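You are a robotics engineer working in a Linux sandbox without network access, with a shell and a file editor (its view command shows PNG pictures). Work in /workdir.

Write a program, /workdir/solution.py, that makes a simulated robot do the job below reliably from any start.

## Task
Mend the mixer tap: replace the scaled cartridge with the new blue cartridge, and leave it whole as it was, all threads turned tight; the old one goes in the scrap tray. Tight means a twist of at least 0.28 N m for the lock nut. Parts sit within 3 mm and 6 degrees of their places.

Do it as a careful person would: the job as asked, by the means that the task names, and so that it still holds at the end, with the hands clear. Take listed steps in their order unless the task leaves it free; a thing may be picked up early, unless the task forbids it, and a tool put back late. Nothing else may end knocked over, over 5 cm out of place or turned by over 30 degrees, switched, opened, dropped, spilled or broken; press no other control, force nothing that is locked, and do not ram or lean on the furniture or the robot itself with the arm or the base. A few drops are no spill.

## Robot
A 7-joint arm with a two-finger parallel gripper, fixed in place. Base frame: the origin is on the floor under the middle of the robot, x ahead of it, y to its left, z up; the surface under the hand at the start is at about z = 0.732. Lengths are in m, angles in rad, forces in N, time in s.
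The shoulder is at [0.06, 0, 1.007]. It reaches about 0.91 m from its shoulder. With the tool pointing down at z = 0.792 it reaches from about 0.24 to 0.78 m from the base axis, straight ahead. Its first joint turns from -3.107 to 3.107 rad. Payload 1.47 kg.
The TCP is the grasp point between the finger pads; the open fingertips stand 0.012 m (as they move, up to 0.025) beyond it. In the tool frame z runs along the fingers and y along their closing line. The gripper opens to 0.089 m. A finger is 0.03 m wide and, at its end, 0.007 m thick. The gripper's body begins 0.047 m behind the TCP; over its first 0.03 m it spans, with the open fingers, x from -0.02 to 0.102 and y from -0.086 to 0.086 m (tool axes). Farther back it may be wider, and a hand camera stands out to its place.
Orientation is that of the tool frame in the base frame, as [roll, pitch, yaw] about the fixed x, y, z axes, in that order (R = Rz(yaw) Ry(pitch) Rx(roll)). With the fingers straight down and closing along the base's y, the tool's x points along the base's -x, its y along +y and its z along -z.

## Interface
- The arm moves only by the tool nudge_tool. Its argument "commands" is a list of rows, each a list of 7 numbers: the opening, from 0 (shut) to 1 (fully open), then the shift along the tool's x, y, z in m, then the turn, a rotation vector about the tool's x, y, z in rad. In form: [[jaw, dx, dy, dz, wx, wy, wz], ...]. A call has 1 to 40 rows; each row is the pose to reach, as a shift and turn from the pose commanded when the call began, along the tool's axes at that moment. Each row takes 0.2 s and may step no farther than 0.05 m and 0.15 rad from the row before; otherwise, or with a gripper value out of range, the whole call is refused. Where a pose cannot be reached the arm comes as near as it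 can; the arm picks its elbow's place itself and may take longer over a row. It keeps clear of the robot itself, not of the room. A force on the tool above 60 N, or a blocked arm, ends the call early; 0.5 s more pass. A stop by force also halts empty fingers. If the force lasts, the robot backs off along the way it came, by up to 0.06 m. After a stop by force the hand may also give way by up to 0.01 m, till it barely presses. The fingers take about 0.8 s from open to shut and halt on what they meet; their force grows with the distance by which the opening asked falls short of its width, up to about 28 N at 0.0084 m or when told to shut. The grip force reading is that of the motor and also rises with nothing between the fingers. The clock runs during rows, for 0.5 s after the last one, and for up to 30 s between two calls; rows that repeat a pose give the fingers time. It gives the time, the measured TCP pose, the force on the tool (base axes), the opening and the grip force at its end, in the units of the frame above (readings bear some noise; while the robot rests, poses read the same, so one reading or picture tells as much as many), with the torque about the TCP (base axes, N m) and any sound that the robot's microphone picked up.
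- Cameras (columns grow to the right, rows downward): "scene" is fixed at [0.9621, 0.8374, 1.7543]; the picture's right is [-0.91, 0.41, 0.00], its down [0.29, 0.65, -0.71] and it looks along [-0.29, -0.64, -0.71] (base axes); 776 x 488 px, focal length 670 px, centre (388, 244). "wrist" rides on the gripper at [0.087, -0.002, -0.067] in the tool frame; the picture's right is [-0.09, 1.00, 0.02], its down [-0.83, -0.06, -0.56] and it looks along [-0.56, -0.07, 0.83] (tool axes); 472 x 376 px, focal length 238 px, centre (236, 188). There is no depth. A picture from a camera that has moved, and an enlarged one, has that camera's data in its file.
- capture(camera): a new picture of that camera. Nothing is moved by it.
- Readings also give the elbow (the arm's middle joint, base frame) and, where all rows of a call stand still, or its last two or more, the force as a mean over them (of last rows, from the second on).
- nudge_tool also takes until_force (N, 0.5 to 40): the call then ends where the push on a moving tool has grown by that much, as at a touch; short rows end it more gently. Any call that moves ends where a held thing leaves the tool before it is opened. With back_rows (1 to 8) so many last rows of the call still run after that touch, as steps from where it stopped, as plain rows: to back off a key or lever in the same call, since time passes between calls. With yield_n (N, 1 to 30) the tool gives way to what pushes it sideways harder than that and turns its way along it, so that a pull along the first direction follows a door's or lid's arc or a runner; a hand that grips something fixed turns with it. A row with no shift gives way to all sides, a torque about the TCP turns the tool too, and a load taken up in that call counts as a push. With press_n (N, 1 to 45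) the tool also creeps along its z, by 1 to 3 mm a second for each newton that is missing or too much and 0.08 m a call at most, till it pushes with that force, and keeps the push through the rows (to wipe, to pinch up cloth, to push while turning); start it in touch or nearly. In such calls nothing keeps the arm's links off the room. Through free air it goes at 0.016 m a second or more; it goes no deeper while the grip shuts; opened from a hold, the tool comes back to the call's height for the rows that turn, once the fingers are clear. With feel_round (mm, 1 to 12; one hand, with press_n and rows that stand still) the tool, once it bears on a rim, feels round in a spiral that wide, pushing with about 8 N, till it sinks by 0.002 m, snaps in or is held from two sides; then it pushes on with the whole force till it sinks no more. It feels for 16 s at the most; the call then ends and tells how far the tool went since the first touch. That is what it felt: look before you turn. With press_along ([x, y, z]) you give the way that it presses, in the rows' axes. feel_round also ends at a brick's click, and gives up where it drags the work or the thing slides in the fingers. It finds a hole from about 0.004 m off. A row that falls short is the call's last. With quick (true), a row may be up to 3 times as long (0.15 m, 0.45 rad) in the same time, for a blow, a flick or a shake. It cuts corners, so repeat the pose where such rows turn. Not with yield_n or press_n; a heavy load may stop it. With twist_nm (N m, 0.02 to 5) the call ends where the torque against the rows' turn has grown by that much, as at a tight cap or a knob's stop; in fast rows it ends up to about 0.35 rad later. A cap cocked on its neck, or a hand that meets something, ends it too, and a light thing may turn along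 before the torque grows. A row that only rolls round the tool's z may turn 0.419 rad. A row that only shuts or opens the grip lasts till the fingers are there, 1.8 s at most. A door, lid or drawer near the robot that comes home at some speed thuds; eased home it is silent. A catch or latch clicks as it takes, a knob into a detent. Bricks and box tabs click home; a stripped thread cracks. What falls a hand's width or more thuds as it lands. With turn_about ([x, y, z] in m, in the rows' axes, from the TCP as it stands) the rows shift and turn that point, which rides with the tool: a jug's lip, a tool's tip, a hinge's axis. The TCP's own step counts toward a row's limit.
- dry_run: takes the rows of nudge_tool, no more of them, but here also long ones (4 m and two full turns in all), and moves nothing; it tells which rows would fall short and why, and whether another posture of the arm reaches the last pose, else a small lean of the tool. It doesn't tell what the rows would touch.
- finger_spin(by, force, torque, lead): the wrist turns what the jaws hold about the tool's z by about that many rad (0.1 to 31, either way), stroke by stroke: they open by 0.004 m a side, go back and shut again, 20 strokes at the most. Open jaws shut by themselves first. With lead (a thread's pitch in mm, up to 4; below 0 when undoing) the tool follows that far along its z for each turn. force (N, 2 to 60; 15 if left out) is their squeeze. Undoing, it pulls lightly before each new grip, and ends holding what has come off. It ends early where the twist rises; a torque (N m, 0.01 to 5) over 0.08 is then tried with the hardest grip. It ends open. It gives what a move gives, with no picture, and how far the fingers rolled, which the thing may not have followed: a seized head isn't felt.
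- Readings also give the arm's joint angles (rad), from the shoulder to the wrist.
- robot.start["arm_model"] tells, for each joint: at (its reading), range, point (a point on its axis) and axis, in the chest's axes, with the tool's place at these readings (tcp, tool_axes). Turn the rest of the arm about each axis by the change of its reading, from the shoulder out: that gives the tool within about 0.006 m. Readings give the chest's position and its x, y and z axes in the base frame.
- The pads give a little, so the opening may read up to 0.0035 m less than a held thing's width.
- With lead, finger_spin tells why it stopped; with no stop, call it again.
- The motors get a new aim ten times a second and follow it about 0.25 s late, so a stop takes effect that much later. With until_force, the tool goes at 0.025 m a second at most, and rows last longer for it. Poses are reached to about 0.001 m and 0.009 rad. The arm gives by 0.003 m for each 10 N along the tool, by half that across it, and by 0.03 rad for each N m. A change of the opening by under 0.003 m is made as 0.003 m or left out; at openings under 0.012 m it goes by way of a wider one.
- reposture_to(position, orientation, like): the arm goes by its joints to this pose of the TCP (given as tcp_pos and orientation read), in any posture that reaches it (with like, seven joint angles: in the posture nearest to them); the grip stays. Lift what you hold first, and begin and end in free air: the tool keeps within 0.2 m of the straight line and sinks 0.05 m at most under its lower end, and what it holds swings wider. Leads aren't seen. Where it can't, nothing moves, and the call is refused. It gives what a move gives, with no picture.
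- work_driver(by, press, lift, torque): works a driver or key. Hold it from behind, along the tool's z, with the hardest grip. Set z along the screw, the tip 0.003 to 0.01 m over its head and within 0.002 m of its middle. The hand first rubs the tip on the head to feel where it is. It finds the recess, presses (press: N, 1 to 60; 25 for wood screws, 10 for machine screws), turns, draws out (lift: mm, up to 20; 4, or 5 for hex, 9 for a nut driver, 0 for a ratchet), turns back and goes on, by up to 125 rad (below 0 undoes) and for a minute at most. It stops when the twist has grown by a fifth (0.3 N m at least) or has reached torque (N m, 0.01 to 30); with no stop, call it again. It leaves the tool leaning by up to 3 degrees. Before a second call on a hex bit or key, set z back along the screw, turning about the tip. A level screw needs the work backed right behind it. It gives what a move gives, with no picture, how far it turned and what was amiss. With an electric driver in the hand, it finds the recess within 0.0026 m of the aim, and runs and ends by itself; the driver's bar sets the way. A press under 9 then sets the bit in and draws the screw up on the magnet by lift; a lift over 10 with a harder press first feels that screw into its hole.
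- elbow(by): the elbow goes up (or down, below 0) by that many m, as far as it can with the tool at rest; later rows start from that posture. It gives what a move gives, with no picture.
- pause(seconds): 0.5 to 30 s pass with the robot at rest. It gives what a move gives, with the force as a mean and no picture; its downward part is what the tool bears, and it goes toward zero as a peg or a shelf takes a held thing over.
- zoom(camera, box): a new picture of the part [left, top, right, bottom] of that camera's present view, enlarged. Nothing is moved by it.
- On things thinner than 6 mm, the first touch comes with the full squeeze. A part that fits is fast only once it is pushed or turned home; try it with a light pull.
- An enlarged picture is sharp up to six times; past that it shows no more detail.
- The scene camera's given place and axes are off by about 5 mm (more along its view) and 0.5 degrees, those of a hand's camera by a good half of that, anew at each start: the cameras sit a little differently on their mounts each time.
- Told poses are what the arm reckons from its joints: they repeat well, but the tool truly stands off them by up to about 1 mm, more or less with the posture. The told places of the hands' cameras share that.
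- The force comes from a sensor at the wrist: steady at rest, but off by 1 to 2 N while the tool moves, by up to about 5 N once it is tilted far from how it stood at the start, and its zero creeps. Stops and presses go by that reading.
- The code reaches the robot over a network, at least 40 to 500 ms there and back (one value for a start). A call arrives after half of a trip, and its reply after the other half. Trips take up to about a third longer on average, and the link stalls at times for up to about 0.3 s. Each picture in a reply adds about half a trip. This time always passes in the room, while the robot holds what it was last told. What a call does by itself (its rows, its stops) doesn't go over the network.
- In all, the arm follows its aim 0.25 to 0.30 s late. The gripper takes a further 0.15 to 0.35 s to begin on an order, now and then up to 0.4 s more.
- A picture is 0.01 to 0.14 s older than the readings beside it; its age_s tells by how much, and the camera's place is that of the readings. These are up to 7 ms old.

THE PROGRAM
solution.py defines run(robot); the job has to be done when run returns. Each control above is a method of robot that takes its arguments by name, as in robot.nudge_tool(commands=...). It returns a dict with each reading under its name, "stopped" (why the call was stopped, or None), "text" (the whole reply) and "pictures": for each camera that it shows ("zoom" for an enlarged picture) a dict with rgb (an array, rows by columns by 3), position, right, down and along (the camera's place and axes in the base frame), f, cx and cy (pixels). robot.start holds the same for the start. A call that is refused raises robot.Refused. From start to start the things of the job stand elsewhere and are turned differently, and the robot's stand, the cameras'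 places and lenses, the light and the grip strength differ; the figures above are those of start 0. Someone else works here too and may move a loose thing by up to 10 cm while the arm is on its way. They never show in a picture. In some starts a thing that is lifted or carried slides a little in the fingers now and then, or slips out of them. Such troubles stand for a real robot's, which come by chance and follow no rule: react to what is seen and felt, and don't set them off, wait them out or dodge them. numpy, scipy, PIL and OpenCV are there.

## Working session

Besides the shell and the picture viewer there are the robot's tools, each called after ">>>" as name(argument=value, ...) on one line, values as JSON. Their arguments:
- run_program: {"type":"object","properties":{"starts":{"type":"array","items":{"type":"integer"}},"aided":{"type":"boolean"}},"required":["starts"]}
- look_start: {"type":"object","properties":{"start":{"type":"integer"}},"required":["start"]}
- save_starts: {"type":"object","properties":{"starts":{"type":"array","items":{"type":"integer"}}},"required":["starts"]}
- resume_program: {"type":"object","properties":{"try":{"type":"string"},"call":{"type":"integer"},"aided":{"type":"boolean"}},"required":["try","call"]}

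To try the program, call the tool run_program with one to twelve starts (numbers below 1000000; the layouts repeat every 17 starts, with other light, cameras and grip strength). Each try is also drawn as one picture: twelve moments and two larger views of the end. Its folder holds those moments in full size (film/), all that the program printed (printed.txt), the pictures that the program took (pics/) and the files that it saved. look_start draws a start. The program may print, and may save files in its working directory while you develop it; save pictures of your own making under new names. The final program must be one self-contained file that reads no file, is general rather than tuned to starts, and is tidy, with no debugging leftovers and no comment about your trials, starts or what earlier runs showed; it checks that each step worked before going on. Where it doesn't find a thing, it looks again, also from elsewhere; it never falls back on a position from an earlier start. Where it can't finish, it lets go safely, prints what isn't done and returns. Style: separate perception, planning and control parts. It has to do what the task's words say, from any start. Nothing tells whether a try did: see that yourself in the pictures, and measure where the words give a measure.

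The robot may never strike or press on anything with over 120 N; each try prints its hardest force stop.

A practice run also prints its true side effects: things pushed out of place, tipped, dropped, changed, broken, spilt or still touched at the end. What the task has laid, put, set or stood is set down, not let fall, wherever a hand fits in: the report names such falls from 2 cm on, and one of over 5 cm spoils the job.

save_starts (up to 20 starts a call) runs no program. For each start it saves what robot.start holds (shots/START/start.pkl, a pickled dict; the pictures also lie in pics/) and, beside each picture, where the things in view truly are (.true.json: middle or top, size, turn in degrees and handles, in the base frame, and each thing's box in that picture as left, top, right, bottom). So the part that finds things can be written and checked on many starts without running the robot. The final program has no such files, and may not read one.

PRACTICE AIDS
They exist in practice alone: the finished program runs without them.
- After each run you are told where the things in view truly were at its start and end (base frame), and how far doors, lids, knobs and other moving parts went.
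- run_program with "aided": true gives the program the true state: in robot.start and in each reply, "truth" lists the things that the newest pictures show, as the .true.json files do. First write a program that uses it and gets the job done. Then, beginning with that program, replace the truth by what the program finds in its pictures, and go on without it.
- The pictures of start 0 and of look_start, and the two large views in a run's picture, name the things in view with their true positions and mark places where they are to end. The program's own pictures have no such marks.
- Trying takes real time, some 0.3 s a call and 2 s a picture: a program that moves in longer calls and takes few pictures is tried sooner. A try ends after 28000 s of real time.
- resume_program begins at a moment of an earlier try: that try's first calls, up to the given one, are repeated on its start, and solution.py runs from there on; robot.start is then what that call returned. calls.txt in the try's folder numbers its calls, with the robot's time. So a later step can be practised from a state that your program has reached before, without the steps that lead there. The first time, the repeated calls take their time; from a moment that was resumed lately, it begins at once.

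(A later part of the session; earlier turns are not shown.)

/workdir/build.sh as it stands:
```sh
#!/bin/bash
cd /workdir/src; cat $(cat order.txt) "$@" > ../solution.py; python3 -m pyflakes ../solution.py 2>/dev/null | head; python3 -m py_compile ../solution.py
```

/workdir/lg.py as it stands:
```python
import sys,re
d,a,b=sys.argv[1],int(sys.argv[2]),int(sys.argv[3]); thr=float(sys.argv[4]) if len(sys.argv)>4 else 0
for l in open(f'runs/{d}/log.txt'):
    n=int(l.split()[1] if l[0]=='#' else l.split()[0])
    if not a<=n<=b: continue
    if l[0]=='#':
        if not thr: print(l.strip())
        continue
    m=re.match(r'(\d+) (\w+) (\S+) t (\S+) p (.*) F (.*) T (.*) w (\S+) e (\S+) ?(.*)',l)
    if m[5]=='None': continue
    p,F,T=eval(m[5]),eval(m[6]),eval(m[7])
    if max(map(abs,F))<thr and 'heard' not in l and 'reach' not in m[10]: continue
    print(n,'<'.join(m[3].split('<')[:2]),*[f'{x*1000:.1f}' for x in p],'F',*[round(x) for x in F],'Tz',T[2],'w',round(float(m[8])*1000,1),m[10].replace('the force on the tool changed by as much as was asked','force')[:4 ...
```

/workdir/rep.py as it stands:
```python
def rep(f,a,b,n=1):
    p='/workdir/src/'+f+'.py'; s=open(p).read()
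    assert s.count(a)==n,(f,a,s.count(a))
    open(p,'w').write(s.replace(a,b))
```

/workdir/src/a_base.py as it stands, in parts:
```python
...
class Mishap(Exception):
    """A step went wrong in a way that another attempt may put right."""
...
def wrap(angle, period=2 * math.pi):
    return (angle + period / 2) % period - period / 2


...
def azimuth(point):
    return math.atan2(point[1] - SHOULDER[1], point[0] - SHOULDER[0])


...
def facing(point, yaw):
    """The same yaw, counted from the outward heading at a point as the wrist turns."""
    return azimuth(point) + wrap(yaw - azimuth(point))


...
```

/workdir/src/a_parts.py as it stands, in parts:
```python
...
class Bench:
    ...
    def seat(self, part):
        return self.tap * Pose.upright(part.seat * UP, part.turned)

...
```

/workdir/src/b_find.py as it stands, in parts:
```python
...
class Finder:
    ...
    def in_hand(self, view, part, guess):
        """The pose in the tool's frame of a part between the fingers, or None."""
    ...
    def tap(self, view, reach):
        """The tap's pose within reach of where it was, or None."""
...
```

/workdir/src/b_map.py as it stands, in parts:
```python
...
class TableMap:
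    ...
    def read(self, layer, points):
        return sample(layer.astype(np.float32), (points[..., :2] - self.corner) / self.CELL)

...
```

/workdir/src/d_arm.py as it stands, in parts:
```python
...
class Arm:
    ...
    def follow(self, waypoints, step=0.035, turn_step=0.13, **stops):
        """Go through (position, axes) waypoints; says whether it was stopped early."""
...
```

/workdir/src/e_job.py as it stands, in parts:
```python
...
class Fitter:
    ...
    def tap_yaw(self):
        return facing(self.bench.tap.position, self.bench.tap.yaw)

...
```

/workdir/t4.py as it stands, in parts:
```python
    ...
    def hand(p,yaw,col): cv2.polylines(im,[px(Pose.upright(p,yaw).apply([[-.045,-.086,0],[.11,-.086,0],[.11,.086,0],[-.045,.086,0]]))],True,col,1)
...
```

```bash
cd /workdir && python3 lg.py 031_start205 398 414 | cut -c1-150; grep '^408' runs/031_start205/log.txt | cut -c1-420;  python3 lg.py 031_start211 480 490 | cut -c1-150; grep '^485' runs/031_start211/log.txt | cut -c1-420; python3 lg.py 031_start208 398 420 | grep '^#' | cut -c1-150
```

```text
398 touch<feel_top 376.6 550.5 910.1 F 0 0 0 Tz 0.0 w 17.7 
# 398 TOP dome 0.923
399 press_home<push_on 376.2 550.9 897.9 F 0 0 0 Tz 0.0 w 17.7 
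400 slide<press_home 376.2 551.0 897.7 F 0 1 3 Tz 0.0 w 17.7 
401 slide<press_home 376.3 551.2 897.6 F 0 0 6 Tz 0.0 w 17.7 
402 slide<press_home 376.2 551.3 897.5 F 0 -1 10 Tz 0.0 w 17.7 
403 slide<press_home 376.0 551.2 897.4 F -1 -1 14 Tz 0.0 w 17.7 
404 slide<press_home 375.9 551.1 897.2 F -1 0 17 Tz 0.0 w 17.7 
405 slide<press_home 375.8 550.9 897.0 F 0 -1 20 Tz 0.0 w 17.7 
406 slide<press_home 375.7 551.0 896.8 F -1 -1 23 Tz 0.0 w 17.7 
407 slide<press_home 375.8 550.4 895.1 F -2 -2 26 Tz 0.03 w 26.0 heard: snap
408 press_home<push_on 375.4 549.9 896.6 F -1 0 1 Tz 0.0 w 16.8 stopped in row 3: the held thing left th
# 408 MISHAP the arm was stopped on its way
409 back_out<transfer 376.2 550.2 906.7 F 0 0 0 Tz 0.01 w 16.8 
410 rise<back_out 376.5 550.3 934.1 F 0 0 0 Tz 0.01 w 16.8 
# 410 STATE 6
411 sweep<travel 418.0 518.9 936.1 F 0 1 0 Tz 0.0 w 16.8 
# 412 tap  376.8 550.7 741.5 tilt 0.0 yaw 143.5 sc 45 59
413 sweep<travel 377.6 550.4 936.2 F 0 0 0 Tz 0.0 w 16.8 
414 set_opening<reach_into_tap 376.7 550.9 936.0 F 0 0 0 Tz 0.0 w 66.0 
408 nudge press_home<push_on<transfer t 591.4 p [0.3754, 0.5499, 0.8966] F [-1.0, -0.4, 1.0] T [-0.08, 0.0, 0.0] w 0.0168 e 1.2059 stopped in row 3: the held thing left the tool; the commanded pose is now the measured one
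480 slide<press_home 339.2 571.4 911.2 F 0 -1 23 Tz 0.01 w 21.5 
481 slide<press_home 339.2 571.3 911.1 F 0 0 25 Tz 0.01 w 21.5 
482 slide<press_home 339.2 571.3 911.0 F -1 -2 28 Tz 0.01 w 21.5 
483 slide<press_home 339.0 571.0 910.8 F 0 -1 32 Tz 0.01 w 21.8 
484 slide<press_home 338.1 569.7 908.3 F -1 -2 33 Tz 0.01 w 31.8 heard: snap
485 press_home<push_on 338.2 569.8 910.4 F 0 -1 1 Tz 0.0 w 21.1 stopped in row 2: the held thing left th
# 485 MISHAP the arm was stopped on its way
486 back_out<transfer 338.0 570.6 919.9 F 1 0 0 Tz 0.01 w 21.1 
487 rise<back_out 339.2 570.4 950.9 F 0 0 0 Tz 0.02 w 21.1 
# 487 STATE 6
488 sweep<travel 382.1 539.9 950.5 F 0 0 0 Tz 0.01 w 21.1 
# 489 tap  341.0 572.2 749.5 tilt 0.0 yaw 141.8 sc 57 63
490 sweep<travel 341.2 571.6 950.9 F 1 0 0 Tz 0.0 w 21.1 
485 nudge press_home<push_on<transfer t 774.5 p [0.3382, 0.5698, 0.9104] F [-0.4, -1.0, 1.4] T [0.0, 0.04, 0.0] w 0.0211 e 1.205 stopped in row 2: the held thing left the tool; the commanded pose is now the measured one
# 402 resting lever 577.8 411.1 746.8 tilt 0.3 yaw -51.5 sc 80 TRUE [0.597, 0.388, 0.759] tilt 0
# 405 resting lever None sc 1 TRUE [0.651, 0.318, 0.759] tilt 0
# 405 MISHAP the lever is not where it was
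# 407 STATE 7
# 411 candidates lever 632.0 338.0 748.0 tilt 9.0 yaw -49.3 sc 57 55 54 52 TRUE [0.651, 0.318, 0.759] tilt 0
# 415 any_way_up lever 630.8 340.8 745.8 tilt 0.2 yaw -49.0 sc 68 68 63 TRUE [0.651, 0.318, 0.759] tilt 0
# 415 approach lever [-80.   0.]
# 418 resting lever 630.2 340.8 745.8 tilt 0.2 yaw -49.0 sc 76 TRUE [0.651, 0.318, 0.759] tilt 0
```

```bash
cd /workdir && python3 lg.py 031_start0 158 182 | cut -c1-170; python3 lg.py 031_start200 162 180 | cut -c1-170| grep -E '^#|left'; python3 lg.py 031_start200 274 310 | cut -c1-170
```

```text
158 rise<take 647.6 91.9 954.7 F 0 0 -1 Tz -0.01 w 40.3 
# 159 in_hand nut 1.8 -0.3 29.7 tilt 179.4 yaw -150.2 sc 77
160 sweep<travel 551.1 284.8 954.6 F 0 0 -1 Tz -0.01 w 40.3 
# 161 in_hand nut 1.8 -0.2 29.8 tilt 179.4 yaw -149.7 sc 73
162 bring<set_down 551.0 284.8 954.8 F 0 0 -1 Tz 0.0 w 40.3 
163 close_in<bring 551.7 285.1 867.5 F 0 0 0 Tz -0.01 w 30.1 heard: thud | stopped in row 5: the held
164 close_in<bring 551.5 285.0 867.5 F 0 0 0 Tz -0.01 w 0.0 
# 164 MISHAP a part slipped out of the fingers
165 back_out<transfer 551.7 285.4 877.4 F -1 0 0 Tz -0.01 w 0.0 
166 set_opening<release 551.7 285.4 877.0 F -1 0 0 Tz -0.01 w 59.2 
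# 166 STATE 2
167 set_opening<find 551.7 285.4 877.0 F -1 0 0 Tz -0.01 w 89.0 
168 rise<look_down_on 551.1 285.0 1071.0 F 0 0 0 Tz -0.02 w 89.0 
169 sweep<look_down_on 587.8 307.1 1070.4 F 0 0 0 Tz -0.01 w 89.0 
# 170 candidates nut 544.0 281.4 727.4 tilt 15.7 yaw -9.6 ; 507.6 225.8 763.1 tilt 70.5 yaw -11.9 ; 641.7 290.2 772.5 tilt 174.9 yaw 23.6 sc 75 75 53 48 TRUE [0.552, 0.28
171 sweep<look_down_on 577.4 258.2 1069.5 F -1 0 0 Tz -0.01 w 89.0 
173 sweep<look_down_on 540.4 321.9 1070.2 F -1 0 0 Tz -0.03 w 89.0 
# 174 any_way_up nut 551.2 285.0 739.3 tilt 2.7 yaw -7.3 sc 51 51 28 TRUE [0.552, 0.286, 0.752] tilt 0
# 174 approach nut [30.  0.]
175 sweep<travel 552.1 285.4 950.0 F -1 0 0 Tz -0.01 w 89.0 
176 set_opening<reach_for 552.0 285.6 950.0 F -1 0 0 Tz -0.01 w 58.9 
# 177 resting nut 551.1 284.7 739.3 tilt 2.7 yaw -7.0 sc 55 TRUE [0.552, 0.286, 0.752] tilt 0
178 close_in<reach_for 551.8 285.0 801.9 F 0 1 0 Tz -0.01 w 58.9 
179 close_in<reach_for 551.7 285.4 795.2 F -1 0 0 Tz 0.0 w 58.9 
# 180 resting nut 552.4 286.0 741.7 tilt 0.3 yaw -7.1 sc 77 TRUE [0.552, 0.286, 0.752] tilt 0
181 feel<reach_for 552.3 286.5 775.3 F -1 0 0 Tz -0.01 w 58.9 
# 182 resting nut 552.7 285.9 741.8 tilt 0.3 yaw -8.1 sc 76 TRUE [0.552, 0.286, 0.752] tilt 0
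# 162 in_hand nut 1.0 -0.1 31.4 tilt 179.9 yaw -98.9 sc 76
164 close_in<bring 243.8 588.3 792.7 F 0 0 0 Tz 0.01 w 30.0 stopped in row 8: the held thing left th
# 165 MISHAP a part slipped out of the fingers
# 167 STATE 2
# 171 candidates nut 244.5 585.3 724.9 tilt 9.6 yaw 8.0 ; 224.4 701.6 737.8 tilt 91.2 yaw -41.7 ; 242.1 686.0 735.3 tilt 89.2 yaw -39.5 sc 73 73 60 54 TRUE [0.246, 0.589,
# 175 any_way_up nut 244.8 588.7 727.4 tilt 1.5 yaw 10.8 sc 63 63 35 TRUE [0.246, 0.589, 0.739] tilt 0
# 175 approach nut [0. 0.]
# 178 resting nut 244.1 588.4 727.4 tilt 1.5 yaw 10.1 sc 59 TRUE [0.246, 0.589, 0.739] tilt 0
274 slide<take 142.8 643.6 800.6 F 0 0 0 Tz 0.0 w 24.0 
275 slide<take 143.2 643.9 804.6 F 0 0 0 Tz 0.0 w 24.0 
276 slide<take 143.3 643.9 806.7 F 0 0 0 Tz 0.0 w 24.0 
277 rise<take 143.7 643.8 936.7 F 0 1 -1 Tz 0.0 w 24.0 
# 278 in_hand new cartridge 0.5 0.2 67.5 tilt 179.6 yaw 82.9 sc 55
279 sweep<travel 257.7 619.0 936.1 F 0 1 1 Tz 0.0 w 0.0 heard: thud | stopped in row 4: the held
280 sweep<travel 258.2 618.9 936.3 F 0 0 0 Tz 0.0 w 0.0 
# 280 MISHAP a part slipped out of the fingers
281 back_out<transfer 257.5 619.1 946.3 F 0 1 1 Tz 0.0 w 0.0 
282 set_opening<release 257.6 619.0 946.3 F 0 0 1 Tz 0.0 w 53.2 
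# 282 STATE 4
283 set_opening<find 257.5 619.0 946.3 F -1 1 0 Tz 0.0 w 88.8 
284 rise<look_down_on 254.2 605.7 1069.6 F 0 1 0 Tz 0.0 w 88.8 
285 sweep<look_down_on 248.8 591.2 1070.6 F 0 0 0 Tz -0.01 w 88.8 
# 286 candidates new cartridge 201.1 633.2 727.4 tilt 0.4 yaw -5.3 sc 56 55 42 40 TRUE [0.202, 0.633, 0.771] tilt 0
287 sweep<look_down_on 229.3 596.5 1070.2 F 0 0 0 Tz 0.0 w 88.8 
289 sweep<look_down_on 160.6 611.1 1069.6 F 0 1 0 Tz 0.01 w 88.8 
# 290 any_way_up new cartridge 201.0 633.1 729.3 tilt 0.0 yaw -5.3 sc 72 72 30 TRUE [0.202, 0.633, 0.771] tilt 0
# 290 approach new cartridge [0. 0.]
291 sweep<travel 200.4 632.5 894.3 F 0 1 0 Tz 0.0 w 88.8 
292 set_opening<reach_for 200.7 632.5 894.5 F 0 1 1 Tz 0.01 w 42.3 
# 293 resting new cartridge 201.0 633.3 729.3 tilt 0.0 yaw -5.3 sc 68 TRUE [0.202, 0.633, 0.771] tilt 0
294 close_in<reach_for 201.2 633.3 856.1 F 0 1 1 Tz 0.01 w 42.3 
295 close_in<reach_for 200.8 633.3 849.3 F 0 0 0 Tz 0.01 w 42.3 
# 296 resting new cartridge 200.6 633.3 729.3 tilt 0.0 yaw -5.3 sc 70 TRUE [0.202, 0.633, 0.771] tilt 0
297 feel<reach_for 200.0 633.4 796.4 F 0 1 0 Tz 0.01 w 42.3 
# 298 resting new cartridge 200.6 633.6 729.2 tilt 0.3 yaw -5.3 sc 70 TRUE [0.202, 0.633, 0.771] tilt 0
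299 set_opening<grip 200.1 633.4 796.8 F 0 1 0 Tz 0.0 w 24.4 
300 slide<take 200.1 632.8 800.4 F 0 1 0 Tz 0.01 w 24.4 
301 slide<take 200.1 633.1 804.1 F 0 0 0 Tz 0.0 w 24.4 
302 slide<take 200.2 632.9 807.0 F 0 1 0 Tz 0.0 w 24.4 
303 rise<take 199.7 633.3 936.2 F 0 1 0 Tz 0.0 w 24.4 
# 304 in_hand new cartridge 0.6 0.3 67.7 tilt 179.4 yaw 82.9 sc 56
305 sweep<travel 475.8 507.5 935.9 F 0 1 0 Tz 0.0 w 24.4 
# 306 tap  440.5 545.0 729.6 tilt 0.0 yaw 133.7 sc 59 55
307 sweep<travel 441.3 545.0 936.8 F 0 1 0 Tz 0.0 w 24.4 
# 308 in_hand new cartridge 0.8 0.5 67.6 tilt 179.2 yaw 82.9 sc 55
309 bring<enter 441.4 545.0 936.0 F 0 1 0 Tz 0.0 w 24.4 
310 close_in<bring 440.2 545.2 925.2 F 0 0 0 Tz 0.0 w 24.4 
```

```bash
cd /workdir && cat > e.py <<'EOF'
from rep import rep
rep('d_arm','''        """Go through waypoints in free air."""
        if self.follow(waypoints, **pace) and np.linalg.norm(waypoints[-1][0] - self.aim) > 0.004:
            raise Mishap("the arm was stopped on its way")
''','''        """Go through waypoints in free air. Empty fingers that spring back are no hindrance."""
        stopped = self.follow(waypoints, **pace)
        if stopped and not self.gripping and "left the tool" in self.reply["text"]:
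            stopped = self.follow(waypoints, **pace)
        if stopped and np.linalg.norm(waypoints[-1][0] - self.aim) > 0.004:
            raise Mishap("the arm was stopped on its way")
''')
rep('e_job','''            wanted = bench.seat(part).yaw + self.hand.in_hand.yaw
            return self.tap_yaw() if part is bench.dome else facing(bench.tap.position, wanted)
''','''            outward = azimuth(bench.tap.position)
            wanted = wrap(bench.seat(part).yaw + self.hand.in_hand.yaw - outward)
            return outward + (np.clip(wanted, -2.5, 2.5) if part is bench.dome else wanted)
''')
EOF
python3 e.py && ./build.sh x_dev.py
cat > st.py <<'EOF'
import sys,glob,re,numpy as np
for d in sorted(sum((glob.glob(f'runs/{a}*') for a in sys.argv[1:]),[])):
    L=open(d+'/log.txt').read().split('\n'); taps=[];tops=[];F=0;ex=[];el=9
    for i,l in enumerate(L):
        w=l.split()
        if not w: continue
        if w[0]=='#':
            if w[2]=='tap' and w[3]!='None': taps.append([float(w[3]),float(w[4]),float(w[9])])
            if w[2]=='TOP': tops.append(w[3][:3]+'%.1f'%float(w[-1]))
            if w[2]=='TWIST': tops.append('T'+w[3])
            if 'None' in w: ex.append(f'{w[1]}:{w[2]}-{w[3]}')
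            if w[2]=='any_way_up' and int(w[1])>50 and 'None' not in w: ex.append(f"{w[1]}:FOUND {w[3]} z{w[w.index('tilt')-1]} tilt{w[w.index('tilt')+1]}")
        else:
            m=re.search(r' F (\[.*?\]) T .* e (\S+)',l)
            if m: F=max(F,np.linalg.norm(eval(m[1]))); el=min(el,float(m[2]))
            if 'out of reach' in l or 'blocked' in l or 'crack' in l: ex.append(w[0]+':'+l.split(' e ')[1][7:50])
    t=np.array(taps)-taps[0] if taps else []
    print(d[5:],'F%.0f el%.2f'%(F,el),'tap',' '.join('%.0f/%.0f'%(np.hypot(*x[:2]),x[2]) for x in t[2:]),'|',' '.join(tops),'|','; '.join(ex[:12]))
EOF
python3 st.py 031
```

```text
031_start0 F23 el1.12 tap 0/0 0/0 1/-0 0/0 1/0 1/0 1/0 0/0 | new9.5 new-0.4 T0.49 nut0.4 dom-0.2 lev-0.4 | 8:out of reach, approached as far as the arm ; 174:FOUND nut z739.3 tilt2.7
031_start200 F36 el1.11 tap 0/0 0/-0 1/-0 1/0 1/0 1/0 1/0 0/0 | new3.9 new-0.2 T0.62 nut0.5 dom0.0 lev1.4 lev0.1 | 7:out of reach, approached as far as the arm ; 175:FOUND nut z727.4 tilt1.5; 290:FOUND new z729.3 tilt0.0
031_start202 F25 el1.13 tap 1/0 0/0 0/0 6/3 6/3 6/3 6/3 6/3 | new4.6 new0.3 T0.56 nut0.7 dom0.2 lev0.1 | 7:out of reach, approached as far as the arm 
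031_start205 F26 el1.13 tap 0/-0 1/-0 1/0 7/3 7/3 7/3 7/2 10/3 10/3 10/3 | new2.8 new-0.3 T0.49 nut0.4 dom0.9 dom0.9 dom-0.2 lev-0.2 | 8:out of reach, approached as far as the arm 
031_start208 F24 el1.12 tap 0/0 0/0 0/0 4/2 4/2 4/2 4/4 4/2 | new3.7 new-0.1 T0.53 nut0.5 dom-0.3 lev-0.2 | 8:ut of reach, approached as far as the arm c; 405:resting-lever; 415:FOUND lever z745.8 tilt0.2
031_start211 F43 el1.12 tap 0/1 0/0 0/0 1/1 1/1 1/1 1/0 1/1 2/1 2/0 | new2.4 new2.3 new2.3 new0.1 T0.55 nut0.5 dom0.9 dom1.2 dom1.1 dom1.3 dom1.3 dom1.1 dom-0.2 lev-0.1 | 7:out of reach, approached as far as the arm 
```

>>> run_program(starts=[300,301,302,303,304,305,306,307,308,309,310,311], aided=true)

```text
start 300: the program ran to its end; ended at 749 s after 460 calls; force stops 0; side effects: none; picture: runs/032_start300/film.png
truly, at the start (base frame, m): blue cartridge middle [0.655, 0.139, 0.778], turned 59.0 degrees; cover dome middle [0.609, -0.033, 0.86], turned -174.0 degrees; tap lever middle [0.606, 0.0, 0.884], turned -174.0 degrees; scrap tray top [0.593, -0.213, 0.743], turned -27.0 degrees; mixer tap leaflet middle [0.371, -0.069, 0.861], turned 87.0 degrees
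truly, at the end (base frame, m): cover dome middle [0.609, -0.033, 0.86], turned -174.0 degrees; tap lever middle [0.606, 0.0, 0.884], turned -175.0 degrees; scaled cartridge middle [0.592, -0.213, 0.782], turned 69.0 degrees; scrap tray top [0.593, -0.213, 0.743], turned -27.0 degrees; mixer tap leaflet middle [0.371, -0.069, 0.861], turned 87.0 degrees; scrap tray middle [0.593, -0.213, 0.75], turned -27.0 degrees; mixer tap middle [0.606, -0.002, 0.794], turned -174.0 degrees; green work board middle [0.646, -0.018, 0.734], turned 89.0 degrees
The tap is mended.

start 301: the program ran to its end; ended at 772 s after 558 calls; force stops 0; side effects: none; picture: runs/032_start301/film.png
truly, at the start (base frame, m): blue cartridge middle [0.046, 0.688, 0.791], turned 46.0 degrees; cover dome middle [0.274, 0.573, 0.878], turned -121.0 degrees; tap lever middle [0.244, 0.591, 0.904], turned -121.0 degrees; scrap tray top [0.459, 0.425, 0.753], turned 70.0 degrees; mixer tap leaflet middle [0.13, 0.394, 0.872], turned 145.0 degrees; mixer tap middle [0.246, 0.59, 0.808], turned -121.0 degrees
truly, at the end (base frame, m): cover dome middle [0.278, 0.585, 0.878], turned -91.0 degrees; tap lever middle [0.243, 0.586, 0.904], turned -91.0 degrees; scaled cartridge middle [0.459, 0.425, 0.795], turned 145.0 degrees; scrap tray top [0.459, 0.426, 0.753], turned 70.0 degrees; scrap tray middle [0.459, 0.426, 0.76], turned 70.0 degrees; mixer tap leaflet middle [0.13, 0.394, 0.872], turned 145.0 degrees; mixer tap middle [0.246, 0.586, 0.808], turned -91.0 degrees; green work board middle [0.288, 0.605, 0.744], turned 147.0 degrees; face cloth middle [0.665, 0.189, 0.757], its own corners [[0.636, 0.14, 0.742], [0.562, 0.216, 0.758], [0.575, 0.273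, 0.768], [0.733, 0.078, 0.742]], 29% lying open
The tap is mended.

start 302: the program ran to its end; ended at 820 s after 475 calls; force stops 0; side effects: none; picture: runs/032_start302/film.png
truly, at the start (base frame, m): blue cartridge middle [0.145, 0.644, 0.771], turned -44.0 degrees; cover dome middle [0.44, 0.545, 0.857], turned -137.0 degrees; tap lever middle [0.417, 0.57, 0.883], turned -137.0 degrees; scrap tray top [0.576, 0.423, 0.733], turned -99.0 degrees; mixer tap leaflet middle [0.328, 0.328, 0.853], turned 145.0 degrees
truly, at the end (base frame, m): cover dome middle [0.441, 0.546, 0.857], turned -136.0 degrees; tap lever middle [0.417, 0.571, 0.883], turned -137.0 degrees; scaled cartridge middle [0.575, 0.423, 0.775], turned 129.0 degrees; scrap tray top [0.576, 0.423, 0.733], turned -99.0 degrees; mixer tap leaflet middle [0.328, 0.328, 0.853], turned 145.0 degrees; scrap tray middle [0.576, 0.423, 0.74], turned -99.0 degrees; mixer tap middle [0.419, 0.569, 0.788], turned -137.0 degrees; green work board middle [0.435, 0.598, 0.725], turned 145.0 degrees
292 mishap: the nut is not where it was 
The tap is mended.

start 303: the program ran to its end; ended at 679 s after 480 calls; force stops 0; side effects: none; picture: runs/032_start303/film.png
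truly, at the start (base frame, m): blue cartridge middle [0.223, 0.634, 0.779], turned -7.0 degrees; cover dome middle [0.431, 0.461, 0.868], turned -121.0 degrees; tap lever middle [0.4, 0.479, 0.895], turned -121.0 degrees; scrap tray top [0.539, 0.305, 0.74], turned -34.0 degrees; mixer tap leaflet middle [0.245, 0.308, 0.859], turned 136.0 degrees; scrap tray middle [0.539, 0.305, 0.747], turned -34.0 degrees; mixer tap middle [0.402, 0.477, 0.797], turned -121.0 degrees; green work board middle [0.432, 0.507, 0.731], turned 139.0 degrees
truly, at the end (base frame, m): cover dome middle [0.431, 0.462, 0.868], turned -118.0 degrees; tap lever middle [0.4, 0.48, 0.895], turned -121.0 degrees; scaled cartridge middle [0.54, 0.306, 0.783], turned 114.0 degrees; scrap tray top [0.539, 0.306, 0.74], turned -34.0 degrees; scrap tray middle [0.539, 0.306, 0.747], turned -34.0 degrees; mixer tap leaflet middle [0.245, 0.308, 0.859], turned 136.0 degrees; mixer tap middle [0.403, 0.479, 0.797], turned -121.0 degrees; green work board middle [0.433, 0.508, 0.731], turned 139.0 degrees
The tap is mended.

start 304: the program ran to its end; ended at 667 s after 499 calls; force stops 0; side effects: none; picture: runs/032_start304/film.png
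truly, at the start (base frame, m): blue cartridge middle [0.609, 0.339, 0.789], turned 94.0 degrees; cover dome middle [0.603, 0.093, 0.868], turned -166.0 degrees; tap lever middle [0.595, 0.124, 0.891], turned -166.0 degrees; scrap tray top [0.546, -0.115, 0.754], turned -81.0 degrees; scrap tray middle [0.546, -0.115, 0.761], turned -81.0 degrees; face cloth middle [0.477, -0.441, 0.758], its own corners [[0.42, -0.442, 0.743], [0.446, -0.339, 0.758], [0.5, -0.32, 0.769], [0.418, -0.557, 0.743]], 29% lying open
truly, at the end (base frame, m): cover dome middle [0.602, 0.092, 0.868], turned -167.0 degrees; tap lever middle [0.594, 0.123, 0.891], turned -166.0 degrees; scaled cartridge middle [0.547, -0.115, 0.793], turned 76.0 degrees; scrap tray top [0.546, -0.115, 0.754], turned -81.0 degrees; scrap tray middle [0.546, -0.115, 0.761], turned -81.0 degrees; mixer tap leaflet middle [0.37, 0.145, 0.873], turned 92.0 degrees; mixer tap middle [0.595, 0.12, 0.804], turned -166.0 degrees; green work board middle [0.631, 0.098, 0.745], turned 89.0 degrees
The tap is mended.

start 305: the program ran to its end; ended at 685 s after 491 calls; force stops 0; side effects: none; picture: runs/032_start305/film.png
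truly, at the start (base frame, m): blue cartridge middle [0.366, 0.657, 0.776], turned -77.0 degrees; cover dome middle [0.469, 0.497, 0.854], turned -139.0 degrees; tap lever middle [0.448, 0.521, 0.877], turned -139.0 degrees; scrap tray top [0.581, 0.294, 0.741], turned 27.0 degrees; mixer tap leaflet middle [0.313, 0.331, 0.86], turned 132.0 degrees; scrap tray middle [0.581, 0.294, 0.748], turned 27.0 degrees; mixer tap middle [0.45, 0.519, 0.791], turned -139.0 degrees; green work board middle [0.495, 0.527, 0.732], turned 129.0 degrees
truly, at the end (base frame, m): cover dome middle [0.473, 0.498, 0.854], turned -137.0 degrees; tap lever middle [0.452, 0.522, 0.877], turned -138.0 degrees; scaled cartridge middle [0.581, 0.294, 0.78], turned 120.0 degrees; scrap tray top [0.581, 0.294, 0.741], turned 27.0 degrees; mixer tap leaflet middle [0.313, 0.331, 0.86], turned 132.0 degrees; scrap tray middle [0.581, 0.294, 0.748], turned 27.0 degrees; mixer tap middle [0.454, 0.52, 0.791], turned -138.0 degrees; green work board middle [0.495, 0.527, 0.732], turned 129.0 degrees
The tap is mended.

start 306: the program ran to its end; ended at 846 s after 484 calls; force stops 0; side effects: none; picture: runs/032_start306/film.png
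truly, at the start (base frame, m): blue cartridge middle [0.641, 0.292, 0.785], turned -80.0 degrees; cover dome middle [0.646, 0.092, 0.873], turned -165.0 degrees; tap lever middle [0.637, 0.126, 0.899], turned -165.0 degrees; scrap tray top [0.588, -0.082, 0.746], turned 64.0 degrees; mixer tap leaflet middle [0.377, 0.151, 0.865], turned 91.0 degrees; scrap tray middle [0.588, -0.082, 0.752], turned 64.0 degrees
truly, at the end (base frame, m): cover dome middle [0.648, 0.092, 0.873], turned -164.0 degrees; tap lever middle [0.638, 0.126, 0.899], turned -164.0 degrees; scaled cartridge middle [0.587, -0.083, 0.788], turned 82.0 degrees; scrap tray middle [0.588, -0.082, 0.752], turned 64.0 degrees; mixer tap leaflet middle [0.377, 0.151, 0.865], turned 91.0 degrees; mixer tap middle [0.639, 0.124, 0.802], turned -164.0 degrees; green work board middle [0.647, 0.132, 0.737], turned 89.0 degrees
405 mishap: the lever is not where it was 
The tap is mended.

start 307: the program ran to its end; ended at 804 s after 489 calls; force stops 0; side effects: none; picture: runs/032_start307/film.png
truly, at the start (base frame, m): blue cartridge middle [0.234, 0.689, 0.78], turned -26.0 degrees; cover dome middle [0.372, 0.545, 0.861], turned -129.0 degrees; tap lever middle [0.346, 0.565, 0.885], turned -129.0 degrees; scrap tray top [0.476, 0.398, 0.745], turned 138.0 degrees; mixer tap leaflet middle [0.219, 0.372, 0.863], turned 143.0 degrees
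truly, at the end (base frame, m): cover dome middle [0.375, 0.548, 0.861], turned -127.0 degrees; tap lever middle [0.349, 0.567, 0.885], turned -127.0 degrees; scaled cartridge middle [0.478, 0.398, 0.784], turned 134.0 degrees; scrap tray top [0.477, 0.399, 0.745], turned 138.0 degrees; mixer tap leaflet middle [0.219, 0.372, 0.863], turned 143.0 degrees; scrap tray middle [0.477, 0.399, 0.752], turned 138.0 degrees; mixer tap middle [0.351, 0.566, 0.796], turned -127.0 degrees; green work board middle [0.359, 0.593, 0.736], turned 143.0 degrees
The tap is mended.

start 308: the simulator could not run this start; take another

start 309: the program ran to its end; ended at 761 s after 553 calls; force stops 0; side effects: none; picture: runs/032_start309/film.png
truly, at the start (base frame, m): blue cartridge middle [0.601, 0.42, 0.78], turned 77.0 degrees; cover dome middle [0.592, 0.123, 0.868], turned 175.0 degrees; tap lever middle [0.595, 0.158, 0.894], turned 175.0 degrees; scrap tray top [0.625, -0.054, 0.741], turned -34.0 degrees; mixer tap leaflet middle [0.366, 0.104, 0.86], turned 102.0 degrees; scrap tray middle [0.625, -0.054, 0.748], turned -34.0 degrees; face cloth middle [0.609, -0.395, 0.745], its own corners [[0.554, -0.409, 0.73], [0.554, -0.303, 0.745], [0.602, -0.271, 0.756], [0.58, -0.521, 0.73]], 29% lying open
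truly, at the end (base frame, m): cover dome middle [0.592, 0.123, 0.868], turned 176.0 degrees; tap lever middle [0.595, 0.158, 0.894], turned 175.0 degrees; scaled cartridge middle [0.625, -0.054, 0.784], turned 85.0 degrees; scrap tray top [0.625, -0.054, 0.741], turned -34.0 degrees; scrap tray middle [0.625, -0.054, 0.748], turned -34.0 degrees; mixer tap leaflet middle [0.366, 0.104, 0.86], turned 102.0 degrees; mixer tap middle [0.595, 0.155, 0.797], turned 175.0 degrees; green work board middle [0.628, 0.166, 0.732], turned 103.0 degrees
280 mishap: a part slipped out of the fingers new cartridge
The tap is mended.

start 310: the program ran to its end; ended at 894 s after 538 calls; force stops 0; side effects: none; picture: runs/032_start310/film.png
truly, at the start (base frame, m): blue cartridge middle [0.291, 0.612, 0.785], turned 106.0 degrees; cover dome middle [0.446, 0.447, 0.864], turned -147.0 degrees; tap lever middle [0.429, 0.473, 0.887], turned -147.0 degrees; scrap tray top [0.545, 0.249, 0.751], turned -84.0 degrees; scrap tray middle [0.545, 0.249, 0.757], turned -84.0 degrees; mixer tap leaflet middle [0.206, 0.385, 0.87], turned 124.0 degrees; face cloth middle [0.653, -0.064, 0.756], its own corners [[0.607, -0.097, 0.74], [0.569, 0.002, 0.756], [0.603, 0.049, 0.766], [0.671, -0.193, 0.74]], 29% lying open; mixer tap middle [0.43, 0.472, 0.8], turned -147.0 degrees
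truly, at the end (base frame, m): cover dome middle [0.452, 0.453, 0.864], turned -142.0 degrees; tap lever middle [0.432, 0.478, 0.887], turned -142.0 degrees; scaled cartridge middle [0.544, 0.248, 0.789], turned 114.0 degrees; scrap tray top [0.545, 0.25, 0.751], turned -84.0 degrees; scrap tray middle [0.545, 0.25, 0.757], turned -84.0 degrees; mixer tap middle [0.434, 0.477, 0.8], turned -144.0 degrees; mixer tap leaflet middle [0.206, 0.385, 0.87], turned 124.0 degrees; green work board middle [0.472, 0.467, 0.742], turned 124.0 degrees
The tap is mended.

start 311: the program ran to its end; ended at 903 s after 590 calls; force stops 0; side effects: none; picture: runs/032_start311/film.png
truly, at the start (base frame, m): blue cartridge middle [0.448, 0.565, 0.786], turned 48.0 degrees; cover dome middle [0.622, 0.349, 0.873], turned -167.0 degrees; tap lever middle [0.614, 0.383, 0.899], turned -167.0 degrees; scrap tray top [0.67, 0.197, 0.748], turned -58.0 degrees; mixer tap leaflet middle [0.403, 0.24, 0.866], turned 122.0 degrees
truly, at the end (base frame, m): cover dome middle [0.624, 0.35, 0.873], turned -165.0 degrees; tap lever middle [0.616, 0.384, 0.899], turned -166.0 degrees; scaled cartridge middle [0.671, 0.198, 0.79], turned 108.0 degrees; scrap tray top [0.671, 0.198, 0.748], turned -58.0 degrees; mixer tap leaflet middle [0.403, 0.24, 0.866], turned 122.0 degrees; scrap tray middle [0.671, 0.198, 0.755], turned -58.0 degrees; mixer tap middle [0.617, 0.381, 0.803], turned -166.0 degrees; green work board middle [0.617, 0.4, 0.739], turned 123.0 degrees
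448 mishap: the dome did not snap home 
The tap is mended.
```

```bash
cd /workdir && python3 st.py 032
```

```text
032_start300 F23 el1.12 tap 0/-1 0/-1 0/-1 0/-0 0/-1 0/-1 1/-1 0/-0 | new2.7 new0.3 T0.52 nut0.5 dom0.2 lev0.1 | 8:ut of reach, approached as far as the arm c
032_start301 F41 el1.12 tap 0/-0 0/-0 0/-0 12/29 12/30 12/30 12/30 13/30 | new5.3 new4.4 new4.6 new-0.0 T0.74 nut0.3 dom-0.2 lev0.9 lev-0.3 | 8:out of reach, approached as far as the arm 
032_start302 F24 el1.12 tap 0/0 0/-0 0/-0 0/-0 1/-0 1/-0 1/-1 1/-0 | new4.0 new0.0 T0.56 nut1.1 dom1.5 dom0.3 lev0.2 | 7:ut of reach, approached as far as the arm c; 292:resting-nut; 302:FOUND nut z729.1 tilt1.1
032_start303 F31 el1.12 tap 1/0 1/0 1/0 1/0 1/0 2/0 2/0 2/0 | new5.7 new-0.2 T0.56 nut0.5 dom0.9 dom-0.1 lev0.0 | 8:ut of reach, approached as far as the arm c
032_start304 F40 el1.12 tap 0/0 1/-0 2/-0 2/-0 2/-1 2/-1 1/-1 1/-1 | new8.0 new-0.9 T0.5 nut-0.1 dom0.5 dom-0.7 lev0.6 lev-0.5 | 7:out of reach, approached as far as the arm 
032_start305 F34 el1.11 tap 1/0 1/0 0/0 4/2 5/2 4/2 5/1 5/2 | new5.3 new0.1 T0.55 nut0.5 dom1.3 dom-0.1 lev0.1 | 8:out of reach, approached as far as the arm 
032_start306 F38 el1.12 tap 0/0 1/0 0/0 1/1 1/1 2/1 2/1 1/1 | new3.8 new0.1 T0.55 nut0.6 dom-0.2 lev1.4 lev0.2 | 8:ut of reach, approached as far as the arm c; 405:resting-lever; 415:FOUND lever z742.4 tilt0.2
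032_start307 F40 el1.12 tap 0/0 0/-0 1/-0 4/2 3/2 3/2 4/2 4/1 | new5.3 new-0.0 T0.54 nut0.3 dom1.1 dom0.0 lev1.0 lev0.0 | 8:ut of reach, approached as far as the arm c
032_start309 F43 el1.11 tap 0/-0 0/0 1/0 0/-0 0/0 0/-0 1/-0 0/0 | new3.3 new0.1 T0.49 nut0.8 dom1.3 dom1.5 dom1.5 dom0.2 lev0.4 | 8:out of reach, approached as far as the arm ; 290:FOUND new z736.1 tilt0.2; 517:tap-None; 520:tap-None
032_start310 F43 el1.12 tap 0/0 1/-0 1/0 8/23 9/25 7/5 8/3 8/3 | new8.3 new8.2 new8.1 new0.4 T0.5 nut0.5 dom-0.1 lev1.2 lev0.0 | 8:ut of reach, approached as far as the arm c
032_start311 F41 el1.13 tap 0/0 1/0 1/0 1/0 1/0 1/0 2/0 2/0 2/0 3/0 | new-0.3 new-0.2 T0.58 nut0.7 dom1.1 dom1.5 dom1.7 dom1.7 dom1.9 dom2.3 dom1.3 dom0.0 lev1.0 lev-0.2 | 8:out of reach, approached as far as the arm ; 442:topped in row 1: the arm was blocked (hand ; 535:tap-None; 538:tap-None
```

```bash
cd /workdir && for r in 032_start301 032_start310; do a=$(grep 'STATE 3' runs/$r/log.txt | head -1| cut -d' ' -f2); b=$(grep 'STATE 4' runs/$r/log.txt |head -1| cut -d' ' -f2); python3 lg.py $r $((a+8)) $((b-16)) | grep -v '^#' | awk '{printf "%s %s %s F%s,%s,%s T%s | ", $1,substr($2,1,2),$5,$7,$8,$9,$11}'; echo; echo; done; r=032_start310;  a=$(grep 'STATE 5' runs/$r/log.txt | head -1| cut -d' ' -f2); python3 lg.py $r $((a+22)) $((a+60)) | grep -E 'screw<' | awk '{printf "%s %s %s F%s,%s,%s T%s | ", $1,substr($2,7,5),$5,$7,$8,$9,$11}'
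```

```text
195 se 896.0 F0,0,-1 T-0.01 | 197 sl 896.0 F0,1,-5 T0.0 | 198 sl 896.2 F0,-1,-11 T0.08 | 199 wa 897.4 F-2,0,-10 T0.15 | 201 wa 900.3 F0,0,-1 T-0.28 | 203 sl 900.3 F0,1,-7 T-0.23 | 204 sl 900.7 F0,-1,-10 T-0.01 | 205 wa 903.9 F0,-1,-2 T0.25 | 207 sl 903.9 F1,1,-7 T0.19 | 208 sl 904.0 F-2,-1,-10 T0.13 | 209 wa 907.4 F0,-1,-2 T-0.25 | 211 sl 907.4 F0,2,-7 T-0.23 | 212 sl 907.5 F0,-1,-10 T0.0 | 213 wa 910.8 F0,0,-4 T0.27 | 215 sl 910.8 F0,1,-7 T0.09 | 216 wa 913.5 F0,-1,-1 T-0.29 | 218 sl 913.5 F0,1,-7 T-0.23 | 219 wa 915.8 F0,0,-1 T0.29 | 221 sl 915.8 F0,1,-7 T0.23 | 222 sl 915.8 F-2,0,-10 T0.15 | 223 wa 920.1 F0,0,-1 T-0.32 | 225 sl 920.2 F1,1,-5 T-0.25 | 226 sl 920.2 F0,1,-10 T-0.17 | 227 wa 922.7 F0,0,-7 T0.27 | 229 sl 922.7 F0,0,-9 T0.19 | 230 re 922.7 F0,-2,-4 T0.19 | 231 re 922.7 F0,-2,0 T0.17 | 232 se 920.5 F0,0,-1 T0.0 | 233 cl 919.6 F0,0,-1 T0.0 | 234 cl 914.1 F0,0,-1 T0.0 | 235 se 913.9 F1,1,0 T-0.01 | 237 sl 913.9 F0,1,-5 T-0.02 | 238 sl 914.5 F0,-1,-11 T0.02 | 239 wa 918.4 F-1,-1,-1 T0.0 | 241 sl 918.4 F0,1,-7 T0.01 | 242 sl 918.5 F0,-1,-10 T0.02 | 243 wa 919.5 F0,1,-10 T-0.14 | 245 wa 922.5 F0,0,-1 T0.3 | 247 sl 922.5 F0,1,-7 T0.23 | 248 sl 922.6 F-1,-2,-10 T0.09 | 249 wa 923.2 F0,0,-10 T-0.17 | 251 wa 925.7 F0,0,-2 T0.01 | 253 sl 925.7 F0,1,-7 T-0.02 | 254 sl 925.8 F0,-2,-10 T0.07 | 255 wa 929.9 F0,0,-1 T0.21 | 257 sl 929.9 F0,3,-5 T0.11 | 258 sl 930.0 F-1,-2,-9 T0.05 | 259 wa 934.7 F0,0,-2 T-0.02 | 261 sl 936.9 F0,0,-2 T-0.01 | 262 sl 939.0 F0,0,-2 T-0.01 | 263 sl 941.9 F0,0,-2 T0.0 | 264 ri 956.1 F0,0,-2 T0.0 | 266 ri 1069.8 F0,0,-1 T-0.01 | 267 sw 1070.2 F0,0,-2 T0.02 | 

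178 cl 882.6 F0,0,0 T0.01 | 179 se 882.8 F0,0,0 T0.01 | 181 sl 882.8 F0,1,-4 T0.02 | 182 sl 882.8 F0,-1,-9 T0.01 | 183 wa 887.2 F0,1,0 T0.19 | 185 sl 887.2 F0,2,-4 T0.17 | 186 sl 887.2 F0,0,-11 T0.08 | 187 wa 892.0 F0,0,0 T-0.19 | 189 sl 892.0 F1,1,-4 T-0.14 | 190 sl 892.0 F0,0,-11 T-0.03 | 191 wa 896.7 F1,2,-1 T0.17 | 193 sl 896.8 F0,1,-4 T0.13 | 194 sl 896.9 F0,-1,-9 T0.15 | 195 wa 900.8 F-1,0,0 T-0.22 | 197 sl 900.8 F1,1,-4 T-0.15 | 198 sl 900.9 F0,-1,-11 T0.04 | 199 wa 903.9 F0,0,-6 T0.19 | 201 sl 903.9 F0,1,-8 T0.14 | 202 wa 907.3 F-1,1,0 T-0.11 | 204 sl 907.3 F0,2,-4 T-0.06 | 205 sl 907.4 F0,-1,-9 T0.0 | 206 wa 908.8 F-1,0,-8 T0.17 | 208 wa 911.9 F1,0,0 T-0.18 | 210 sl 911.9 F2,1,-4 T-0.16 | 211 sl 912.0 F-1,0,-10 T0.02 | 212 wa 913.6 F-1,0,-8 T0.17 | 214 wa 917.1 F0,0,0 T-0.1 | 216 sl 917.1 F0,1,-4 T-0.03 | 217 sl 917.2 F-1,1,-9 T0.0 | 218 wa 921.3 F0,0,0 T0.02 | 220 sl 924.1 F0,0,0 T0.02 | 221 sl 926.7 F0,0,0 T0.01 | 222 sl 929.1 F0,0,0 T0.02 | 223 ri 944.1 F0,0,0 T0.0 | 225 ri 1070.1 F0,0,0 T0.01 | 226 sw 1069.7 F0,0,0 T0.0 | 

364 screw 886.9 F1,2,3 T0.02 | 365 screw 886.4 F-1,0,4 T0.03 | 368 regri 888.6 F1,1,0 T0.03 | 369 regri 888.7 F0,0,0 T0.02 | 373 screw 882.8 F2,1,0 T0.03 | 374 screw 882.2 F1,-2,1 T0.04 | 377 regri 889.1 F0,1,0 T0.01 | 378 regri 888.8 F0,1,0 T0.02 | 383 screw 882.9 F3,0,0 T0.03 | 384 screw 882.3 F0,-2,1 T0.02 | 387 regri 889.0 F0,1,0 T0.03 | 388 regri 889.7 F0,0,0 T0.0 | 392 screw 882.5 F0,0,0 T0.07 | 393 screw 882.1 F0,0,0 T0.0 | 394 tight 882.1 F0,0,0 T0.01 | 395 tight 882.1 F1,0,0 T0.14 | 
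```

```bash
cd /workdir && r=032_start311; a=$(grep 'CONTACT dome' runs/$r/log.txt | head -1| cut -d' ' -f2); python3 lg.py $r $a 520 | awk '/^#/{if($3!="in_hand")print "\n"$0; next} /slide/{printf "%s %s,%s,%s F%s,%s,%s w%s | ", $1,$3,$4,$5,$7,$8,$9,$13}'
```

```text
# 370 CONTACT dome [ 0.1046 -0.1325  0.7863] 0.4546
371 623.8,349.4,889.2 F-2,-1,4 w50.7 | 372 623.6,349.5,889.1 F0,0,7 w50.7 | 373 623.5,349.5,889.0 F0,0,10 w50.7 | 374 623.6,349.5,888.9 F-2,-1,14 w50.7 | 375 623.5,349.4,888.9 F0,0,15 w50.7 | 376 623.5,349.5,888.8 F-2,-1,19 w50.7 | 377 623.5,349.3,888.8 F-1,0,21 w50.7 | 
# 387 TOP dome 1.1076
389 623.1,348.7,910.4 F-1,-1,3 w17.3 | 390 623.2,348.7,910.3 F-1,-2,7 w17.3 | 391 623.0,348.6,910.2 F-1,-1,10 w17.3 | 392 622.9,348.4,910.2 F0,-1,14 w17.7 | 393 623.0,348.4,910.1 F-2,-1,17 w17.7 | 394 622.7,348.3,910.0 F-1,-1,20 w18.0 | 395 623.2,348.8,909.1 F-1,0,25 w22.4 | 396 622.7,348.4,909.6 F0,-1,26 w18.7 | 397 622.8,348.5,909.1 F-1,-1,27 w22.1 | 398 623.4,349.1,910.6 F0,0,1 w19.0 | 
# 404 TOP dome 1.5076

# 409 TOP dome 1.744
411 623.6,349.7,910.8 F-1,0,3 w21.8 | 412 623.7,349.7,910.8 F-1,0,7 w21.8 | 413 622.7,349.0,910.6 F-2,-1,10 w21.8 | 414 621.7,348.8,910.1 F-3,-2,14 w22.1 | 415 621.0,348.0,909.8 F-4,-2,17 w22.1 | 416 621.9,349.0,910.7 F0,0,2 w20.4 | 
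# 422 TOP dome 1.744

# 427 TOP dome 1.9076
429 623.4,349.1,911.0 F-1,0,3 w16.7 | 430 623.3,349.2,911.0 F0,0,7 w16.3 | 431 623.4,349.3,910.9 F-2,-1,10 w16.7 | 432 622.3,349.0,910.5 F-2,-1,14 w16.7 | 433 621.6,348.3,910.4 F-4,-2,17 w17.3 | 434 620.8,348.1,910.0 F-4,-1,19 w18.0 | 435 620.5,347.9,909.9 F-2,-1,23 w18.4 | 436 620.3,347.9,909.8 F-2,-2,26 w18.7 | 437 620.1,347.7,909.8 F-2,-1,29 w19.0 | 438 620.0,347.6,909.7 F-2,-1,31 w19.7 | 439 619.6,347.4,909.5 F-2,-1,35 w20.1 | 440 619.7,347.6,909.5 F-3,-2,37 w20.1 | 441 619.4,347.5,909.3 F-2,-2,41 w20.4 | 442 620.5,348.0,910.6 F1,0,3 w17.3 | 
# 448 TOP dome 2.3076

# 448 MISHAP the dome did not snap home

# 450 STATE 6

# 452 tap  624.1 348.4 745.0 tilt 0.0 yaw 103.7 sc 47 55
460 624.4,348.9,892.7 F-1,0,-1 w51.3 | 462 624.4,349.0,896.1 F-1,0,-1 w51.3 | 463 624.4,348.7,898.4 F-1,0,-1 w51.3 | 464 624.3,348.8,900.8 F-1,0,-1 w51.3 | 465 624.3,348.6,903.3 F0,0,-1 w51.3 | 466 624.4,348.5,906.0 F0,0,-1 w51.3 | 467 624.3,348.3,908.0 F0,0,-1 w51.3 | 468 624.8,348.2,910.5 F-1,0,-1 w51.3 | 469 624.6,348.3,913.3 F0,0,-1 w51.3 | 
# 473 tap  624.2 349.4 745.0 tilt 0.0 yaw 103.6 sc 52 57

# 480 CONTACT dome [-0.0453  0.1828  0.8798] 0.116
481 624.8,349.5,888.7 F-2,-1,3 w51.3 | 482 624.6,349.6,888.6 F-1,-1,6 w51.3 | 483 624.5,349.6,888.6 F-1,0,9 w51.3 | 484 624.5,349.5,888.5 F-1,0,13 w51.3 | 485 624.4,349.5,888.5 F0,-1,16 w51.3 | 486 624.3,349.6,888.4 F-1,-1,19 w51.3 | 487 624.4,349.5,888.4 F-2,-1,20 w51.3 | 
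# 497 TOP dome 1.3076
499 624.2,349.6,910.6 F-2,-1,4 w16.3 | 500 623.9,349.4,910.5 F0,0,6 w16.3 | 501 624.0,349.5,910.5 F-1,-1,10 w16.3 | 502 623.7,349.4,910.4 F-1,-1,14 w16.7 | 503 623.8,349.7,910.2 F-1,-1,17 w17.3 | 504 623.4,349.5,910.1 F0,0,20 w17.7 | 505 623.3,349.5,910.0 F-1,-1,23 w17.7 | 506 623.3,349.5,909.9 F-2,-1,26 w17.7 | 507 622.8,349.1,909.7 F-2,-2,28 w17.7 | 508 622.7,348.9,909.5 F-2,-2,32 w17.7 | 509 622.4,349.0,909.3 F1,1,35 w15.3 | 
# 515 TOP dome 0.0076

# 515 STATE 7

# 515 approach lever [-112.    0.]

# 520 resting lever 467.3 476.3 744.3 tilt 0.1 yaw -62.7 sc 82 TRUE [0.483, 0.445, 0.757] tilt 0
```

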